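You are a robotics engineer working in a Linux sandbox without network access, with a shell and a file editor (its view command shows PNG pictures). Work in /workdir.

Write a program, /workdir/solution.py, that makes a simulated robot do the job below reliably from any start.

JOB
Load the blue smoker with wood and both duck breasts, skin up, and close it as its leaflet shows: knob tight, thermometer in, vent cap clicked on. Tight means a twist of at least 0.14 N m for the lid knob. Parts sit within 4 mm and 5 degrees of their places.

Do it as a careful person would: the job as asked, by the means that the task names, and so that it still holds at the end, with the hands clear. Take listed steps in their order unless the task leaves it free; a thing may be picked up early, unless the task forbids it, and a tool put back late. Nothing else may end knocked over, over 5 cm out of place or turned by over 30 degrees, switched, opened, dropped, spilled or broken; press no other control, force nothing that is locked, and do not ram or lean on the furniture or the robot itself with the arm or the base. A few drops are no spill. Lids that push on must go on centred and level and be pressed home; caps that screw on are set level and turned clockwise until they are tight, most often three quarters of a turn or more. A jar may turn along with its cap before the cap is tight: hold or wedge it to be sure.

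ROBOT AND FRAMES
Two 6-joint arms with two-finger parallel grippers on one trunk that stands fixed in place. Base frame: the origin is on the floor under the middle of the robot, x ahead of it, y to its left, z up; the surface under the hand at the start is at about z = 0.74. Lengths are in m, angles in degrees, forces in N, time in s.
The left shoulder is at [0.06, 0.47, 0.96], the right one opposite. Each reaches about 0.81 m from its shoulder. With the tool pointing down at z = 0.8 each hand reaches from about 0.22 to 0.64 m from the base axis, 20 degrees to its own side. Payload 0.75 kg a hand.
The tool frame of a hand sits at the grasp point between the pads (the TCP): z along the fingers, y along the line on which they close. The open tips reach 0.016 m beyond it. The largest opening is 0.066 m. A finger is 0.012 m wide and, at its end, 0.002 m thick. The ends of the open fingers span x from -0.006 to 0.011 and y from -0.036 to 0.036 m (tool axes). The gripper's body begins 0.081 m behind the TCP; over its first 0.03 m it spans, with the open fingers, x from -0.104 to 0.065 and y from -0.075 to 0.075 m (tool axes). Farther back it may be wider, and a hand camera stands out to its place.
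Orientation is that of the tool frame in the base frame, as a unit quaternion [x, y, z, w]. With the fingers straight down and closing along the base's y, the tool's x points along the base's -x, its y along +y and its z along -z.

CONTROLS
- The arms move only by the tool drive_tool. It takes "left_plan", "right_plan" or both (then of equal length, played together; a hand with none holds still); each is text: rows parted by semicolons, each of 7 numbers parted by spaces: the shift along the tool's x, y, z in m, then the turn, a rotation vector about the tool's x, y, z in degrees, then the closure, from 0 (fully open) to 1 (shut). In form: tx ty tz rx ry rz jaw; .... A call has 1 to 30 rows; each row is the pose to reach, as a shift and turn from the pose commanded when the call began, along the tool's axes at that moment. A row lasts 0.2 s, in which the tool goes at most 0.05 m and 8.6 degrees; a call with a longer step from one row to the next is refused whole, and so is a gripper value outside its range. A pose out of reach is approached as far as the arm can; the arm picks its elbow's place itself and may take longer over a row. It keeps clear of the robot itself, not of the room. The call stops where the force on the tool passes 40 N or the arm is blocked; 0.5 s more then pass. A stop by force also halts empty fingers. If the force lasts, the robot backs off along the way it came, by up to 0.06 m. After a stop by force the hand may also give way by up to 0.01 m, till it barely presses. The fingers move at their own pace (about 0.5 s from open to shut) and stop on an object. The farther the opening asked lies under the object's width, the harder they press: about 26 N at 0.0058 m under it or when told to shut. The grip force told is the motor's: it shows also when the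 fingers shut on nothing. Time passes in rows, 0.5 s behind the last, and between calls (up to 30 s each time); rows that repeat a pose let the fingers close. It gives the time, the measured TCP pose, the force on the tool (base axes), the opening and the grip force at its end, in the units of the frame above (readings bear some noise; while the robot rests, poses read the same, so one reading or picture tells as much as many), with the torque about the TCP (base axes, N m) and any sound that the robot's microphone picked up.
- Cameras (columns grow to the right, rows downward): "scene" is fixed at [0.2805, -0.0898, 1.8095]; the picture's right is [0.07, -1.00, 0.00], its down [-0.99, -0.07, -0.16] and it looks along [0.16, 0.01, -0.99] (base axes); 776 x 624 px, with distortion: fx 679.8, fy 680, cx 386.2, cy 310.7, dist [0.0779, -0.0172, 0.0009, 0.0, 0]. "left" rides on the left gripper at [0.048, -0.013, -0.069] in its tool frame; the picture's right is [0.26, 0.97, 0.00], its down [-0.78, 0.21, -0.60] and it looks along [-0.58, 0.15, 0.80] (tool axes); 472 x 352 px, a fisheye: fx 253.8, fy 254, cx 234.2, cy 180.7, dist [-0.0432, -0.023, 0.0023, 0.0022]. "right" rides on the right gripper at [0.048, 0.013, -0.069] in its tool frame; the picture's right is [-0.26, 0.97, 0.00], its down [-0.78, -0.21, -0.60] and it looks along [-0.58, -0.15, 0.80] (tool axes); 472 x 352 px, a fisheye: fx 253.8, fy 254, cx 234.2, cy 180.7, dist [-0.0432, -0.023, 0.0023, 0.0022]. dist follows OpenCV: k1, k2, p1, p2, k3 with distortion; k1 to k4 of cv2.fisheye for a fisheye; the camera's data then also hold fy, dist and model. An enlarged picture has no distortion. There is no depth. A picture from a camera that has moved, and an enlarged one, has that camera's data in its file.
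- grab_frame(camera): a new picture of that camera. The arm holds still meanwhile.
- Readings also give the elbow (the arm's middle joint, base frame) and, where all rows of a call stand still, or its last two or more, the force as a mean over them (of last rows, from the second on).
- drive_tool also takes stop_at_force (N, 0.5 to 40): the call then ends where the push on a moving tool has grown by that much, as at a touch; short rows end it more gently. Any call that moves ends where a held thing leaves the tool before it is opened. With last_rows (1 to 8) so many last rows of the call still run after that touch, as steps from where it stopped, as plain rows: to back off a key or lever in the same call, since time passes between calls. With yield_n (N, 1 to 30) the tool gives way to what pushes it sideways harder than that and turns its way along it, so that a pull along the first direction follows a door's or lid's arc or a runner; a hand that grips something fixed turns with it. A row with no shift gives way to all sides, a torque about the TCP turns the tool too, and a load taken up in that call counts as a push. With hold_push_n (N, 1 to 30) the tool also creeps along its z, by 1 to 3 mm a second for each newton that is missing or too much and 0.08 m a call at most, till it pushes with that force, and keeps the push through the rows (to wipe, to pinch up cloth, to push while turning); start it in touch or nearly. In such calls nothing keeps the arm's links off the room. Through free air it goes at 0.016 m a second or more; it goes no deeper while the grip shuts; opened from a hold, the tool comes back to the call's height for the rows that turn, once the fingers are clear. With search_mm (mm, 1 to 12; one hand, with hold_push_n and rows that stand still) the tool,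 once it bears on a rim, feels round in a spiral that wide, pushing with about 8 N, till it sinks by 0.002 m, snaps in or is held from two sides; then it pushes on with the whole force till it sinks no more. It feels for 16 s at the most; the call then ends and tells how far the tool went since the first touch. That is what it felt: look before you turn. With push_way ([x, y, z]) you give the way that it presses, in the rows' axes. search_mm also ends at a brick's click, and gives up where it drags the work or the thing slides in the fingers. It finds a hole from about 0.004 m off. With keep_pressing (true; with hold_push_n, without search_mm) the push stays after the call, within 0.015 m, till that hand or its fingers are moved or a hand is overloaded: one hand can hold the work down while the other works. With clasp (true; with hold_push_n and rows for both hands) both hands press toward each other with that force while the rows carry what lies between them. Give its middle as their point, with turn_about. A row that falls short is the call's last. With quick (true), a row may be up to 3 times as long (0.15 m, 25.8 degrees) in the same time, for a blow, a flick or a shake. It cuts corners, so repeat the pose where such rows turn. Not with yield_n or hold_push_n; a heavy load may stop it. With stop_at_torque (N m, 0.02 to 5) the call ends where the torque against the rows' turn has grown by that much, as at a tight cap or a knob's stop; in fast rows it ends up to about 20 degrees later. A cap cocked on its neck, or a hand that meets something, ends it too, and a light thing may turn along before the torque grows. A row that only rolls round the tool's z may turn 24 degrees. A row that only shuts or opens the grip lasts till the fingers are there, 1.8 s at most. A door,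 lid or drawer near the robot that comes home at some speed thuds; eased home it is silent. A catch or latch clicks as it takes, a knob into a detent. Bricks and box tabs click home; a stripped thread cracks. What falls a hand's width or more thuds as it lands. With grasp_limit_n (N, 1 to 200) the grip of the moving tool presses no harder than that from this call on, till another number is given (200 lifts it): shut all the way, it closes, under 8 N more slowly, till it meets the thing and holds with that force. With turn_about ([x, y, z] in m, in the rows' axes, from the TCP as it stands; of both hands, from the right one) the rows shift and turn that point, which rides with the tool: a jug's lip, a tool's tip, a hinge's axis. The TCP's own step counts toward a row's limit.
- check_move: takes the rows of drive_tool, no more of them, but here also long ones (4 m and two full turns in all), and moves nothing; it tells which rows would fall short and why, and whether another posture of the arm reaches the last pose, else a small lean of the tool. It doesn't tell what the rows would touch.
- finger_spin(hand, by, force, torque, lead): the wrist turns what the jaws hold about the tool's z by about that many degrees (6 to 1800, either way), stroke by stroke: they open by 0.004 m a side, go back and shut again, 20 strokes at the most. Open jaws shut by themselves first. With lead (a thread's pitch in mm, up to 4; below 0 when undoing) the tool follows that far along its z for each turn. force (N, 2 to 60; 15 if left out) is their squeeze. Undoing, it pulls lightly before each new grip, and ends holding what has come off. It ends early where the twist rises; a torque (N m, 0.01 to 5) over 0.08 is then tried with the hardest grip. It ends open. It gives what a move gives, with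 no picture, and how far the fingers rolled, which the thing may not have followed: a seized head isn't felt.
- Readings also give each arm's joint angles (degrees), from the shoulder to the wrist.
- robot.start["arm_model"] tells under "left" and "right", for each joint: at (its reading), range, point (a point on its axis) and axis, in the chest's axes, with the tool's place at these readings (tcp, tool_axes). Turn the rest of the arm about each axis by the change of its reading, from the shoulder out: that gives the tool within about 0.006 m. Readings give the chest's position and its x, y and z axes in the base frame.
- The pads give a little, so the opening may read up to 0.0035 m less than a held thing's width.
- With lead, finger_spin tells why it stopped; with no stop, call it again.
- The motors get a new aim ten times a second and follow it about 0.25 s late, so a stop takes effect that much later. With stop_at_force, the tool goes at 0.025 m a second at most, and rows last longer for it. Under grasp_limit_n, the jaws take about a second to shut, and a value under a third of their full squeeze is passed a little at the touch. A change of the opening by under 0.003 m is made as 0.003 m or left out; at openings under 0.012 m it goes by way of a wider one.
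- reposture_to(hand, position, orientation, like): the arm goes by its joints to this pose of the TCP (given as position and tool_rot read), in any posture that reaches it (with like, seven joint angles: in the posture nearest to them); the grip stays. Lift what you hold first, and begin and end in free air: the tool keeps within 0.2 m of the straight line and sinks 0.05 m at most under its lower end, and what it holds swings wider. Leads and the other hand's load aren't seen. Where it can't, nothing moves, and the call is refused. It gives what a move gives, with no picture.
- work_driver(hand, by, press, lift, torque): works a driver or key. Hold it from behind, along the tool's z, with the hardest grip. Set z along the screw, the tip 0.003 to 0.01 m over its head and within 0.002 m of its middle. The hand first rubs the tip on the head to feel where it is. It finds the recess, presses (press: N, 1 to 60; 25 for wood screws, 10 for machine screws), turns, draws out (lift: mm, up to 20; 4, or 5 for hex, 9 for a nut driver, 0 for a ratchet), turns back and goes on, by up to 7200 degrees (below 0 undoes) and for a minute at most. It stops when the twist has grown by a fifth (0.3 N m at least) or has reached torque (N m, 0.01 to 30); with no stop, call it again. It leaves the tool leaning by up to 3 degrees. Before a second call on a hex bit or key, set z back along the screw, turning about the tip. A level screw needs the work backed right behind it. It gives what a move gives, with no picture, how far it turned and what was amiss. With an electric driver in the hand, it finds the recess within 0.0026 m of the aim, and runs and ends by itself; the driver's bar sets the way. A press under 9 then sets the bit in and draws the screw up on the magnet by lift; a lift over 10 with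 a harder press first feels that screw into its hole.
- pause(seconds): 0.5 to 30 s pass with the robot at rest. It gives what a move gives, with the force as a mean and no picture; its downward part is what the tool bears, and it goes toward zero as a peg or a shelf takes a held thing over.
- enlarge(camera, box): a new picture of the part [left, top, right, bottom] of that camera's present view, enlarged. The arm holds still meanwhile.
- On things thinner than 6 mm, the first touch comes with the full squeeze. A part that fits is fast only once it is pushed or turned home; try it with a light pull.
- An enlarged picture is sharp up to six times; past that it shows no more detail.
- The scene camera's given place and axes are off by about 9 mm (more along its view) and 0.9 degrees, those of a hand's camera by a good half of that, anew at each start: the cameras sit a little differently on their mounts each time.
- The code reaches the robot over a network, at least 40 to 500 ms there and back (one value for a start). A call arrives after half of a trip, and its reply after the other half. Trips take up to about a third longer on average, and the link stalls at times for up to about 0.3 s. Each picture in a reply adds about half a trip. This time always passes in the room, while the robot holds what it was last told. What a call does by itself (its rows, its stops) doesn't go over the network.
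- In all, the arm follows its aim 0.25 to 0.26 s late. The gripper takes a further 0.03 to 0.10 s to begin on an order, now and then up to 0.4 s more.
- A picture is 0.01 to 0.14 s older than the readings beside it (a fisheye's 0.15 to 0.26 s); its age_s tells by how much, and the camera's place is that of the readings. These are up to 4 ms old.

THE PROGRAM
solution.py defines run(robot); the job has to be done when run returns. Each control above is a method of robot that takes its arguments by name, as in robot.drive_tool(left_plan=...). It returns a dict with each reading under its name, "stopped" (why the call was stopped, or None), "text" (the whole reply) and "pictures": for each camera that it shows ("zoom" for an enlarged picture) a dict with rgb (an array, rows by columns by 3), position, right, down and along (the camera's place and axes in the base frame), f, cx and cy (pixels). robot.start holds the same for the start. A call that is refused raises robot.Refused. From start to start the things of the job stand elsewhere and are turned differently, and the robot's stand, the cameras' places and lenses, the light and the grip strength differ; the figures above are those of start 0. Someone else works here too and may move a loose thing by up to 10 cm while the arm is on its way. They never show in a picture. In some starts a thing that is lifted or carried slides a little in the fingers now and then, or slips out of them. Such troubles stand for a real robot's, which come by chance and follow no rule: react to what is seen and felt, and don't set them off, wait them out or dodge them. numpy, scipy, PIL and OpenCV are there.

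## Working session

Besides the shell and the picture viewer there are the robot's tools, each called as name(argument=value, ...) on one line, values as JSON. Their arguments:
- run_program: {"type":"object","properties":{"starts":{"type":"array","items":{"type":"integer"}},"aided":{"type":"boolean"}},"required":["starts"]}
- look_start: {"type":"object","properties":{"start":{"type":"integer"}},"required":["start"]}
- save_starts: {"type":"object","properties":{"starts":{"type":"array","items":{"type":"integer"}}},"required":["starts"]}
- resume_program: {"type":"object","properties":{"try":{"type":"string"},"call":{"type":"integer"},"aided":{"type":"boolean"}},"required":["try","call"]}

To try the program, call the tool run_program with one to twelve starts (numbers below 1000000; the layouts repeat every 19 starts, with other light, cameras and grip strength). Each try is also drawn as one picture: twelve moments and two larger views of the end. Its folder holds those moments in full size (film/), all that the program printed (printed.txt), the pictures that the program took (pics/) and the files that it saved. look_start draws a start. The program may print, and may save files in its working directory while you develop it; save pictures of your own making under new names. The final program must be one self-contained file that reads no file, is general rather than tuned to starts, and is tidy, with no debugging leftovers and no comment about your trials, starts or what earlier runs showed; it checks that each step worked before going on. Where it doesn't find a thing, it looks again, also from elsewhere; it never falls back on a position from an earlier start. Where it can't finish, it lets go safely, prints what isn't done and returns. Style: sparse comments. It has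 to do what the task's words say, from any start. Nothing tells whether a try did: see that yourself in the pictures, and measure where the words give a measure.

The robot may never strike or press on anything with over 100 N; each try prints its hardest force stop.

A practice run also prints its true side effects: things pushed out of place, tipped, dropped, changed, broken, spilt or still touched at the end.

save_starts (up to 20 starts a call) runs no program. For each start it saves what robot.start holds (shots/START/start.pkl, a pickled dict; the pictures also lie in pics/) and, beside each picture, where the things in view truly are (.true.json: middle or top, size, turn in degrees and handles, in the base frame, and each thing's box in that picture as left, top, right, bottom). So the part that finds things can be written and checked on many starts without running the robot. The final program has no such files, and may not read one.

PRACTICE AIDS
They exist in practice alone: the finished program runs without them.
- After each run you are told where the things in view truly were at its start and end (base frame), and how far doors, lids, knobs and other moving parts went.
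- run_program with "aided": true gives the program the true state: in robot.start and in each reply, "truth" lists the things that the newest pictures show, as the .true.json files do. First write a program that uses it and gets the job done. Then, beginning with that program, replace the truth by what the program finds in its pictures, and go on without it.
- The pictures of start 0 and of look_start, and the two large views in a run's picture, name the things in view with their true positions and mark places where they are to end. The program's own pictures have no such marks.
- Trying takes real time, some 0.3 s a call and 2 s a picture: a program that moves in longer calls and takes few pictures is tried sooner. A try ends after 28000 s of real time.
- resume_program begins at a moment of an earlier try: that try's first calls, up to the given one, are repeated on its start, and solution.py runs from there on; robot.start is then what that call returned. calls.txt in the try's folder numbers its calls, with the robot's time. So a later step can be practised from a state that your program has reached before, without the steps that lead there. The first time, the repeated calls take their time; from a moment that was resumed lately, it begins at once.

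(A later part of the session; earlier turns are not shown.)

run_program(starts=[258,276,259,260,261,262,263,264,265,266,267,268], aided=true)

```text
start 258: the program ran to its end; ended at 1179 s after 792 calls; force stops 0; side effects: none; picture: runs/067_start258/film.png
truly, at the start (base frame, m): smoker pan middle [0.596, 0.059, 0.771], turned -92.0 degrees; cherry wood block middle [0.312, 0.049, 0.748], turned -174.0 degrees; cherry wood block middle [0.28, 0.0, 0.748], turned -4.0 degrees; cherry wood block middle [0.35, -0.242, 0.748], turned 172.0 degrees; drip guard middle [0.576, -0.1, 0.758], turned -99.0 degrees; wire smoker grid middle [0.549, -0.265, 0.755], turned -90.0 degrees; cured duck breast middle [0.419, 0.246, 0.761], turned -95.0 degrees; cured duck breast middle [0.411, 0.102, 0.761], turned -91.0 degrees; smoker lid middle [0.595, 0.245, 0.766], turned -77.0 degrees; lid thermometer middle [0.427, -0.014, 0.772], turned -92.0 degrees; lid knob middle [0.296, -0.327, 0.754], turned 75.0 degrees; vent cap middle [0.426, -0.054, 0.788], turned 88.0 degrees; narrow meat board middle [0.415, 0.174, 0.744], turned -93.0 degrees; thermometer stand middle [0.427, -0.032, 0.76], turned -92.0 degrees; smoked duck chunk middle [0.449, -0.374, 0.762], turned 99.0 degrees
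truly, at the end (base frame, m): smoker pan middle [0.301, -0.059, 0.771], turned -90.0 degrees; smoker lid middle [0.301, -0.059, 0.821], turned -90.0 degrees; lid thermometer middle [0.383, -0.059, 0.835], turned -87.0 degrees; lid knob middle [0.301, -0.059, 0.849], turned -20.0 degrees; vent cap middle [0.231, -0.059, 0.844], turned 133.0 degrees
The smoker is loaded and closed.

start 276: the program ran to its end; ended at 2383 s after 1344 calls; force stops 2, the hardest at 53 N; side effects: sm vent is still touched; picture: runs/067_start276/film.png
truly, at the start (base frame, m): smoker pan middle [0.593, 0.182, 0.771], turned -91.0 degrees; cherry wood block middle [0.465, -0.001, 0.748], turned 74.0 degrees; cherry wood block middle [0.325, 0.206, 0.748], turned -179.0 degrees; cherry wood block middle [0.452, -0.198, 0.748], turned -40.0 degrees; drip guard middle [0.599, 0.024, 0.758], turned -93.0 degrees; wire smoker grid middle [0.62, -0.139, 0.755], turned -95.0 degrees; cured duck breast middle [0.438, 0.34, 0.761], turned -93.0 degrees; cured duck breast middle [0.435, 0.196, 0.761], turned -89.0 degrees; smoker lid middle [0.603, 0.366, 0.766], turned -92.0 degrees; lid thermometer middle [0.389, 0.066, 0.772], turned -104.0 degrees; lid knob middle [0.373, -0.228, 0.754], turned -172.0 degrees; vent cap middle [0.379, 0.027, 0.788], turned 76.0 degrees; narrow meat board middle [0.436, 0.268, 0.744], turned -91.0 degrees; thermometer stand middle [0.384, 0.049, 0.76], turned -104.0 degrees; smoked duck chunk middle [0.449, -0.274, 0.762], turned 99.0 degrees; smoked duck chunk middle [0.523, -0.274, 0.762], turned 90.0 degrees
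truly, at the end (base frame, m): smoker pan middle [0.299, 0.018, 0.771], turned -91.0 degrees; drip guard middle [0.299, 0.018, 0.762], turned -91.0 degrees; wire smoker grid middle [0.298, 0.019, 0.801], turned -91.0 degrees; smoker lid middle [0.299, 0.017, 0.821], turned -91.0 degrees; lid thermometer middle [0.265, 0.174, 0.772], turned -90.0 degrees; lid knob middle [0.299, 0.017, 0.849], turned 118.0 degrees; vent cap middle [-0.094, 0.24, 0.845], turned -39.0 degrees; thermometer stand middle [0.265, 0.156, 0.76], turned -90.0 degrees
The cap is 2.8 mm and 0.0 degrees off its place.
The cap is 5.9 mm and 0.0 degrees off its place.
The cap is 6.5 mm and 0.0 degrees off its place.
The cap is 6.1 mm and 0.0 degrees off its place.
The cap is 5.1 mm and 0.0 degrees off its place.
The cap is 5.1 mm and 0.0 degrees off its place.
The cap is 5.6 mm and 0.0 degrees off its place.
The cap is 0.8 mm and 0.0 degrees off its place.
Setback: the cap is nowhere to be seen.
The cap is 2.4 mm and 0.0 degrees off its place.
Setback: the cap is nowhere to be seen.
Setback: the cap is nowhere to be seen.
Setback: the right arm cannot reach [ 480. -325.  814.].
Setback: the cap stands otherwise than planned.
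Setback: the cap is not where it was.
Setback: the cap is not where it was.
Setback: the cap is not where it was.
Not done: put in the cap, put in the thermometer, click the cap on, put the stand back.

start 259: the program ran to its end; ended at 1305 s after 823 calls; force stops 0; side effects: none; picture: runs/067_start259/film.png
truly, at the start (base frame, m): smoker pan middle [0.605, 0.167, 0.771], turned -89.0 degrees; cherry wood block middle [0.369, -0.054, 0.748], turned 169.0 degrees; cherry wood block middle [0.405, -0.194, 0.748], turned -90.0 degrees; cherry wood block middle [0.34, -0.269, 0.748], turned 113.0 degrees; drip guard middle [0.604, 0.016, 0.758], turned -91.0 degrees; wire smoker grid middle [0.615, -0.156, 0.755], turned -95.0 degrees; cured duck breast middle [0.382, 0.371, 0.761], turned -84.0 degrees; cured duck breast middle [0.403, 0.228, 0.761], turned -80.0 degrees; smoker lid middle [0.594, 0.33, 0.766], turned -84.0 degrees; lid thermometer middle [0.457, 0.04, 0.772], turned -93.0 degrees; lid knob middle [0.275, 0.119, 0.754], turned 153.0 degrees; vent cap middle [0.455, 0.0, 0.788], turned 87.0 degrees; narrow meat board middle [0.392, 0.3, 0.744], turned -82.0 degrees; thermometer stand middle [0.456, 0.022, 0.76], turned -93.0 degrees; smoked duck chunk middle [0.449, -0.274, 0.762], turned 99.0 degrees; smoked duck chunk middle [0.523, -0.274, 0.762], turned 90.0 degrees
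truly, at the end (base frame, m): smoker pan middle [0.293, -0.006, 0.771], turned -89.0 degrees; smoker lid middle [0.293, -0.006, 0.821], turned -89.0 degrees; lid thermometer middle [0.376, -0.005, 0.835], turned -89.0 degrees; lid knob middle [0.293, -0.006, 0.849], turned 75.0 degrees; vent cap middle [0.223, -0.008, 0.844], turned 91.0 degrees
Setback: the guard is not where it was.
The smoker is loaded and closed.

start 260: the program ran to its end; ended at 1332 s after 811 calls; force stops 0; side effects: none; picture: runs/067_start260/film.png
truly, at the start (base frame, m): smoker pan middle [0.604, 0.157, 0.771], turned -88.0 degrees; cherry wood block middle [0.426, -0.151, 0.748], turned 155.0 degrees; cherry wood block middle [0.356, -0.145, 0.748], turned -119.0 degrees; cherry wood block middle [0.29, -0.219, 0.748], turned 53.0 degrees; drip guard middle [0.589, 0.012, 0.758], turned -91.0 degrees; wire smoker grid middle [0.618, -0.152, 0.755], turned -90.0 degrees; cured duck breast middle [0.383, 0.341, 0.761], turned -92.0 degrees; cured duck breast middle [0.382, 0.197, 0.761], turned -88.0 degrees; smoker lid middle [0.594, 0.328, 0.766], turned -98.0 degrees; lid thermometer middle [0.406, 0.074, 0.772], turned -60.0 degrees; lid knob middle [0.352, -0.046, 0.754], turned -124.0 degrees; vent cap middle [0.426, 0.039, 0.788], turned 120.0 degrees; narrow meat board middle [0.382, 0.269, 0.744], turned -90.0 degrees; thermometer stand middle [0.415, 0.058, 0.76], turned -60.0 degrees; smoked duck chunk middle [0.449, -0.274, 0.762], turned 99.0 degrees; smoked duck chunk middle [0.523, -0.274, 0.762], turned 90.0 degrees
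truly, at the end (base frame, m): smoker pan middle [0.301, -0.004, 0.771], turned -90.0 degrees; smoker lid middle [0.301, -0.005, 0.821], turned -90.0 degrees; lid thermometer middle [0.384, -0.005, 0.835], turned -90.0 degrees; lid knob middle [0.301, -0.005, 0.849], turned 151.0 degrees; vent cap middle [0.231, -0.005, 0.844], turned 90.0 degrees
The smoker is loaded and closed.

start 261: the program ran to its end; ended at 1359 s after 816 calls; force stops 0; side effects: none; picture: runs/067_start261/film.png
truly, at the start (base frame, m): smoker pan middle [0.603, 0.168, 0.771], turned -93.0 degrees; cherry wood block middle [0.355, -0.147, 0.748], turned 88.0 degrees; cherry wood block middle [0.433, -0.037, 0.748], turned -65.0 degrees; cherry wood block middle [0.329, -0.257, 0.748], turned -77.0 degrees; drip guard middle [0.585, 0.006, 0.758], turned -95.0 degrees; wire smoker grid middle [0.57, -0.152, 0.755], turned -86.0 degrees; cured duck breast middle [0.399, 0.337, 0.761], turned -106.0 degrees; cured duck breast middle [0.365, 0.197, 0.761], turned -102.0 degrees; smoker lid middle [0.587, 0.355, 0.766], turned -92.0 degrees; lid thermometer middle [0.39, 0.077, 0.772], turned -61.0 degrees; lid knob middle [0.276, -0.031, 0.754], turned 84.0 degrees; vent cap middle [0.409, 0.042, 0.788], turned 119.0 degrees; thermometer stand middle [0.399, 0.062, 0.76], turned -61.0 degrees; narrow meat board middle [0.382, 0.267, 0.744], turned -104.0 degrees; smoked duck chunk middle [0.449, -0.274, 0.762], turned 99.0 degrees; smoked duck chunk middle [0.523, -0.274, 0.762], turned 90.0 degrees
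truly, at the end (base frame, m): smoker pan middle [0.298, -0.002, 0.771], turned -89.0 degrees; smoker lid middle [0.299, -0.003, 0.821], turned -89.0 degrees; lid thermometer middle [0.382, -0.002, 0.835], turned -89.0 degrees; lid knob middle [0.299, -0.003, 0.849], turned 43.0 degrees; vent cap middle [0.229, -0.005, 0.844], turned 92.0 degrees
The smoker is loaded and closed.

start 262: the program ran to its end; ended at 1412 s after 895 calls; force stops 0; side effects: none; picture: runs/067_start262/film.png
truly, at the start (base frame, m): smoker pan middle [0.599, 0.066, 0.771], turned -82.0 degrees; cherry wood block middle [0.312, -0.303, 0.748], turned 30.0 degrees; cherry wood block middle [0.396, -0.091, 0.748], turned -89.0 degrees; cherry wood block middle [0.353, -0.224, 0.748], turned 93.0 degrees; drip guard middle [0.615, -0.094, 0.758], turned -89.0 degrees; wire smoker grid middle [0.607, -0.253, 0.755], turned -90.0 degrees; cured duck breast middle [0.376, 0.236, 0.761], turned -83.0 degrees; cured duck breast middle [0.398, 0.094, 0.761], turned -79.0 degrees; smoker lid middle [0.597, 0.255, 0.766], turned -89.0 degrees; lid thermometer middle [0.466, -0.065, 0.772], turned -107.0 degrees; lid knob middle [0.368, -0.162, 0.754], turned -32.0 degrees; vent cap middle [0.455, -0.104, 0.788], turned 73.0 degrees; narrow meat board middle [0.387, 0.165, 0.744], turned -81.0 degrees; thermometer stand middle [0.461, -0.082, 0.76], turned -107.0 degrees
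truly, at the end (base frame, m): smoker pan middle [0.304, -0.064, 0.771], turned -91.0 degrees; smoker lid middle [0.304, -0.063, 0.821], turned -91.0 degrees; lid thermometer middle [0.387, -0.064, 0.835], turned -92.0 degrees; lid knob middle [0.304, -0.063, 0.849], turned -175.0 degrees; vent cap middle [0.234, -0.063, 0.844], turned 135.0 degrees
Setback: the right arm stopped: stopped in row 13 (right hand): the held thing left the tool; the commanded pose is now the measured one.
Setback: the pan is not where it was.
The smoker is loaded and closed.

start 263: the program ran to its end; ended at 1387 s after 913 calls; force stops 0; side effects: none; picture: runs/067_start263/film.png
truly, at the start (base frame, m): smoker pan middle [0.606, 0.178, 0.771], turned -85.0 degrees; cherry wood block middle [0.413, -0.064, 0.748], turned 129.0 degrees; cherry wood block middle [0.328, -0.035, 0.748], turned 4.0 degrees; cherry wood block middle [0.327, -0.093, 0.748], turned 99.0 degrees; drip guard middle [0.6, 0.013, 0.758], turned -90.0 degrees; wire smoker grid middle [0.57, -0.133, 0.755], turned -92.0 degrees; cured duck breast middle [0.369, 0.344, 0.761], turned -85.0 degrees; cured duck breast middle [0.387, 0.201, 0.761], turned -81.0 degrees; smoker lid middle [0.597, 0.347, 0.766], turned -92.0 degrees; lid thermometer middle [0.418, 0.04, 0.772], turned -98.0 degrees; lid knob middle [0.289, 0.028, 0.754], turned 68.0 degrees; vent cap middle [0.413, 0.0, 0.788], turned 82.0 degrees; narrow meat board middle [0.378, 0.273, 0.744], turned -83.0 degrees; thermometer stand middle [0.416, 0.022, 0.76], turned -98.0 degrees; smoked duck chunk middle [0.449, -0.274, 0.762], turned 99.0 degrees
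truly, at the end (base frame, m): smoker pan middle [0.302, 0.018, 0.771], turned -90.0 degrees; smoker lid middle [0.303, 0.017, 0.821], turned -90.0 degrees; lid thermometer middle [0.386, 0.016, 0.835], turned -90.0 degrees; lid knob middle [0.303, 0.017, 0.849], turned 24.0 degrees; vent cap middle [0.233, 0.017, 0.844], turned 89.0 degrees
Setback: the right arm stopped: stopped in row 8 (right hand): the held thing left the tool; the commanded pose is now the measured one.
Setback: the left arm stopped: stopped in row 8 (left hand): the held thing left the tool; the commanded pose is now the measured one.
The smoker is loaded and closed.

start 264: the program ran to its end; ended at 1568 s after 1016 calls; force stops 1, the hardest at 40 N; side effects: none; picture: runs/067_start264/film.png
truly, at the start (base frame, m): smoker pan middle [0.608, 0.077, 0.771], turned -90.0 degrees; cherry wood block middle [0.365, -0.125, 0.748], turned 10.0 degrees; cherry wood block middle [0.309, -0.303, 0.748], turned -113.0 degrees; cherry wood block middle [0.444, -0.17, 0.748], turned 41.0 degrees; drip guard middle [0.611, -0.098, 0.758], turned -81.0 degrees; wire smoker grid middle [0.616, -0.251, 0.755], turned 91.0 degrees; cured duck breast middle [0.358, 0.196, 0.761], turned -93.0 degrees; cured duck breast middle [0.356, 0.052, 0.761], turned -89.0 degrees; smoker lid middle [0.593, 0.253, 0.766], turned -99.0 degrees; lid thermometer middle [0.439, -0.046, 0.772], turned -99.0 degrees; lid knob middle [0.38, -0.258, 0.754], turned 130.0 degrees; vent cap middle [0.433, -0.086, 0.788], turned 81.0 degrees; narrow meat board middle [0.357, 0.124, 0.744], turned -91.0 degrees; thermometer stand middle [0.436, -0.064, 0.76], turned -99.0 degrees
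truly, at the end (base frame, m): smoker pan middle [0.3, -0.1, 0.771], turned -89.0 degrees; smoker lid middle [0.301, -0.1, 0.821], turned -89.0 degrees; lid thermometer middle [0.384, -0.099, 0.835], turned -90.0 degrees; lid knob middle [0.301, -0.1, 0.849], turned 46.0 degrees; vent cap middle [0.231, -0.1, 0.844], turned 1.0 degrees; narrow meat board middle [0.357, 0.124, 0.744], turned -91.0 degrees
Setback: the grid does not go into its seat.
Setback: the right arm stopped: stopped in row 1 (right hand): the held thing left the tool; the commanded pose is now the measured one.
The smoker is loaded and closed.

start 265: the program ran to its end; ended at 1363 s after 828 calls; force stops 0; side effects: none; picture: runs/067_start265/film.png
truly, at the start (base frame, m): smoker pan middle [0.587, -0.032, 0.771], turned -92.0 degrees; cherry wood block middle [0.335, 0.024, 0.748], turned 103.0 degrees; cherry wood block middle [0.419, -0.367, 0.748], turned -87.0 degrees; cherry wood block middle [0.431, -0.259, 0.748], turned 137.0 degrees; drip guard middle [0.597, -0.188, 0.758], turned -90.0 degrees; wire smoker grid middle [0.587, -0.348, 0.755], turned -81.0 degrees; cured duck breast middle [0.431, 0.152, 0.761], turned -92.0 degrees; cured duck breast middle [0.431, 0.008, 0.761], turned -88.0 degrees; smoker lid middle [0.59, 0.167, 0.766], turned -85.0 degrees; lid thermometer middle [0.403, -0.147, 0.772], turned -126.0 degrees; lid knob middle [0.306, -0.259, 0.754], turned -52.0 degrees; vent cap middle [0.379, -0.179, 0.788], turned 54.0 degrees; thermometer stand middle [0.392, -0.162, 0.76], turned -126.0 degrees; narrow meat board middle [0.431, 0.08, 0.744], turned -90.0 degrees; smoked duck chunk middle [0.449, -0.474, 0.762],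 turned 99.0 degrees; smoked duck chunk middle [0.523, -0.474, 0.762], turned 90.0 degrees
truly, at the end (base frame, m): smoker pan middle [0.295, -0.146, 0.771], turned -90.0 degrees; smoker lid middle [0.295, -0.146, 0.821], turned -90.0 degrees; lid thermometer middle [0.379, -0.145, 0.835], turned -90.0 degrees; lid knob middle [0.295, -0.146, 0.849], turned -97.0 degrees; vent cap middle [0.225, -0.146, 0.844], turned 88.0 degrees
The smoker is loaded and closed.

start 266: the program ran to its end; ended at 1436 s after 760 calls; force stops 0; side effects: none; picture: runs/067_start266/film.png
truly, at the start (base frame, m): smoker pan middle [0.594, -0.033, 0.771], turned -82.0 degrees; cherry wood block middle [0.305, -0.028, 0.748], turned -79.0 degrees; cherry wood block middle [0.445, -0.31, 0.748], turned 103.0 degrees; cherry wood block middle [0.44, -0.25, 0.748], turned 71.0 degrees; drip guard middle [0.597, -0.188, 0.758], turned -90.0 degrees; wire smoker grid middle [0.6, -0.352, 0.755], turned -81.0 degrees; cured duck breast middle [0.428, 0.173, 0.761], turned -94.0 degrees; cured duck breast middle [0.424, 0.029, 0.761], turned -90.0 degrees; smoker lid middle [0.596, 0.158, 0.766], turned -86.0 degrees; lid thermometer middle [0.384, -0.121, 0.772], turned -70.0 degrees; lid knob middle [0.378, -0.308, 0.754], turned 99.0 degrees; vent cap middle [0.397, -0.159, 0.788], turned 110.0 degrees; thermometer stand middle [0.39, -0.138, 0.76], turned -70.0 degrees; narrow meat board middle [0.426, 0.101, 0.744], turned -92.0 degrees
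truly, at the end (base frame, m): smoker pan middle [0.293, -0.128, 0.771], turned -89.0 degrees; smoker lid middle [0.293, -0.128, 0.821], turned -90.0 degrees; lid thermometer middle [0.376, -0.127, 0.835], turned -89.0 degrees; lid knob middle [0.293, -0.128, 0.849], turned 57.0 degrees; vent cap middle [0.223, -0.128, 0.844], turned 90.0 degrees
The smoker is loaded and closed.

start 267: the program ran to its end; ended at 1932 s after 1285 calls; force stops 0; side effects: none; picture: runs/067_start267/film.png
truly, at the start (base frame, m): smoker pan middle [0.591, 0.065, 0.771], turned -91.0 degrees; cherry wood block middle [0.47, -0.051, 0.748], turned 79.0 degrees; cherry wood block middle [0.353, -0.181, 0.748], turned 134.0 degrees; cherry wood block middle [0.369, -0.258, 0.748], turned -73.0 degrees; drip guard middle [0.602, -0.085, 0.758], turned -89.0 degrees; wire smoker grid middle [0.544, -0.238, 0.755], turned -87.0 degrees; cured duck breast middle [0.424, 0.248, 0.761], turned -104.0 degrees; cured duck breast middle [0.395, 0.107, 0.761], turned -100.0 degrees; smoker lid middle [0.589, 0.232, 0.766], turned -89.0 degrees; lid thermometer middle [0.398, -0.06, 0.772], turned -85.0 degrees; lid knob middle [0.295, -0.261, 0.754], turned 142.0 degrees; vent cap middle [0.402, -0.1, 0.788], turned 95.0 degrees; narrow meat board middle [0.409, 0.178, 0.744], turned -102.0 degrees; thermometer stand middle [0.4, -0.078, 0.76], turned -85.0 degrees
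truly, at the end (base frame, m): smoker pan middle [0.3, -0.053, 0.771], turned -91.0 degrees; smoker lid middle [0.3, -0.053, 0.821], turned -91.0 degrees; lid thermometer middle [0.383, -0.053, 0.835], turned -93.0 degrees; lid knob middle [0.3, -0.053, 0.849], turned 3.0 degrees; vent cap middle [0.23, -0.052, 0.844], turned 134.0 degrees
Setback: the stand is not where it was.
Setback: the stand is not where it was.
Setback: the stand is not where it was.
Setback: the stand is not where it was.
Setback: the stand is not where it was.
Not done: put the stand back.

start 268: the program ran to its end; ended at 1238 s after 832 calls; force stops 0; side effects: none; picture: runs/067_start268/film.png
truly, at the start (base frame, m): smoker pan middle [0.603, 0.077, 0.771], turned -92.0 degrees; cherry wood block middle [0.347, 0.0, 0.748], turned 99.0 degrees; cherry wood block middle [0.378, -0.323, 0.748], turned -120.0 degrees; cherry wood block middle [0.277, -0.161, 0.748], turned 34.0 degrees; drip guard middle [0.57, -0.079, 0.758], turned -86.0 degrees; wire smoker grid middle [0.528, -0.241, 0.755], turned -82.0 degrees; cured duck breast middle [0.432, 0.269, 0.761], turned -92.0 degrees; cured duck breast middle [0.431, 0.125, 0.761], turned -88.0 degrees; smoker lid middle [0.599, 0.255, 0.766], turned 91.0 degrees; lid thermometer middle [0.406, -0.068, 0.772], turned -60.0 degrees; lid knob middle [0.299, -0.283, 0.754], turned 64.0 degrees; vent cap middle [0.427, -0.103, 0.788], turned 120.0 degrees; thermometer stand middle [0.416, -0.084, 0.76], turned -60.0 degrees; narrow meat board middle [0.432, 0.197, 0.744], turned -90.0 degrees; smoked duck chunk middle [0.449, -0.374, 0.762], turned 99.0 degrees; smoked duck chunk middle [0.523, -0.374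, 0.762], turned 90.0 degrees
truly, at the end (base frame, m): smoker pan middle [0.296, -0.038, 0.771], turned -90.0 degrees; smoker lid middle [0.296, -0.038, 0.821], turned -90.0 degrees; lid thermometer middle [0.379, -0.038, 0.835], turned -91.0 degrees; lid knob middle [0.296, -0.038, 0.849], turned 24.0 degrees; vent cap middle [0.226, -0.038, 0.844], turned 134.0 degrees
Setback: the left arm stopped: stopped in row 1 (left hand): the held thing left the tool; the commanded pose is now the measured one.
The smoker is loaded and closed.
```

```bash
cd /workdir; ls runs | tail -15; df -h . | tail -1; cd dev; python3 fin.py 067 2>&1 | tail -40; wc -l ../src/*.py
```

```text
066_start256
066_start257
066_start258
067_start258
067_start259
067_start260
067_start261
067_start262
067_start263
067_start264
067_start265
067_start266
067_start267
067_start268
067_start276
/dev/vda        252G   61G   22G  75% /
067_start258 bl 1.0/1 bl 0.2/1 bl 1.4/0 gu 0.2/0 gr 1.1/0 du 2.1/0 du 1.2/0 kn 0.0/0 ca 0.5/0 th 1.4/3 stand 18/2 tw [0.31]
067_start259 bl 0.2/1 bl 1.0/1 bl 1.0/1 gu 1.4/0 gr 1.5/0 du 1.7/0 du 2.7/1 kn 0.0/0 ca 0.9/0 th 0.7/0 stand 10/-5 tw [0.35]
067_start260 bl 2.2/0 bl 2.2/1 bl 1.0/2 gu 1.4/1 gr 1.1/0 du 1.5/0 du 1.2/0 kn 0.0/0 ca 1.1/0 th 0.6/0 stand 19/16 tw [0.35]
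067_start261 bl 1.0/1 bl 0.2/1 bl 1.0/1 gu 0.2/0 gr 1.1/0 du 0.7/0 du 1.7/0 kn 0.0/0 ca 0.9/0 th 0.7/0 stand 29/20 tw [0.3]
067_start262 bl 2.2/1 bl 2.0/1 bl 0.2/1 gu 1.4/0 gr 2.3/0 du 1.9/0 du 1.4/1 kn 0.0/0 ca 0.5/0 th 0.7/1 stand 16/-16 tw [0.3]
067_start263 bl 1.4/1 bl 1.0/1 bl 1.0/1 gu 2.0/0 gr 2.3/0 du 0.8/0 du 0.8/0 kn 0.0/0 ca 0.5/0 th 1.2/0 stand 38/-13 tw [0.33]
067_start264 bl 2.2/2 bl 1.0/2 bl 1.0/1 gu 2.2/0 gr 2.3/0 du 1.5/1 du 1.9/1 kn 0.0/0 ca 1.1/0 th 0.7/1 stand 48/-9 tw [0.32]
067_start265 bl 1.4/0 bl 1.4/1 bl 1.0/2 gu 1.4/0 gr 1.1/0 du 1.8/0 du 0.8/0 kn 0.0/0 ca 0.5/0 th 1.3/0 stand 43/-14 tw [0.49]
067_start266 bl 1.4/1 bl 1.0/0 bl 0.2/1 gu 1.4/0 gr 1.5/0 du 1.4/0 du 2.9/0 kn 0.0/0 ca 1.3/0 th 1.2/1 stand 29/19 tw [0.3]
067_start267 bl 1.0/1 bl 0.2/0 bl 1.0/0 gu 0.2/0 gr 1.1/1 du 1.1/0 du 1.0/0 kn 0.0/0 ca 0.5/0 th 1.5/2  tw [0.32]
067_start268 bl 1.4/0 bl 1.0/1 bl 1.0/1 gu 1.4/0 gr 1.1/0 du 1.3/1 du 2.5/1 kn 0.0/0 ca 0.5/0 th 0.6/1 stand 18/20 tw [0.33]
067_start276 bl 1.0/1 bl 1.0/1 bl 0.2/2 gu 1.0/0 gr 2.3/0 du 1.1/0 du 2.5/2 kn 0.0/0 ca 11.8/0/t180 ca 324.1/0/t169 stand 160/-14 tw [0.32]
   174 ../src/a_geometry.py
   123 ../src/b_camera.py
   206 ../src/c_models.py
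   116 ../src/d_belief.py
   237 ../src/e_arm.py
   259 ../src/f_world.py
   441 ../src/g_survey.py
   160 ../src/h_plan.py
   267 ../src/i_hands.py
   503 ../src/k_job.py
     4 ../src/z_run.py
  2490 total
```

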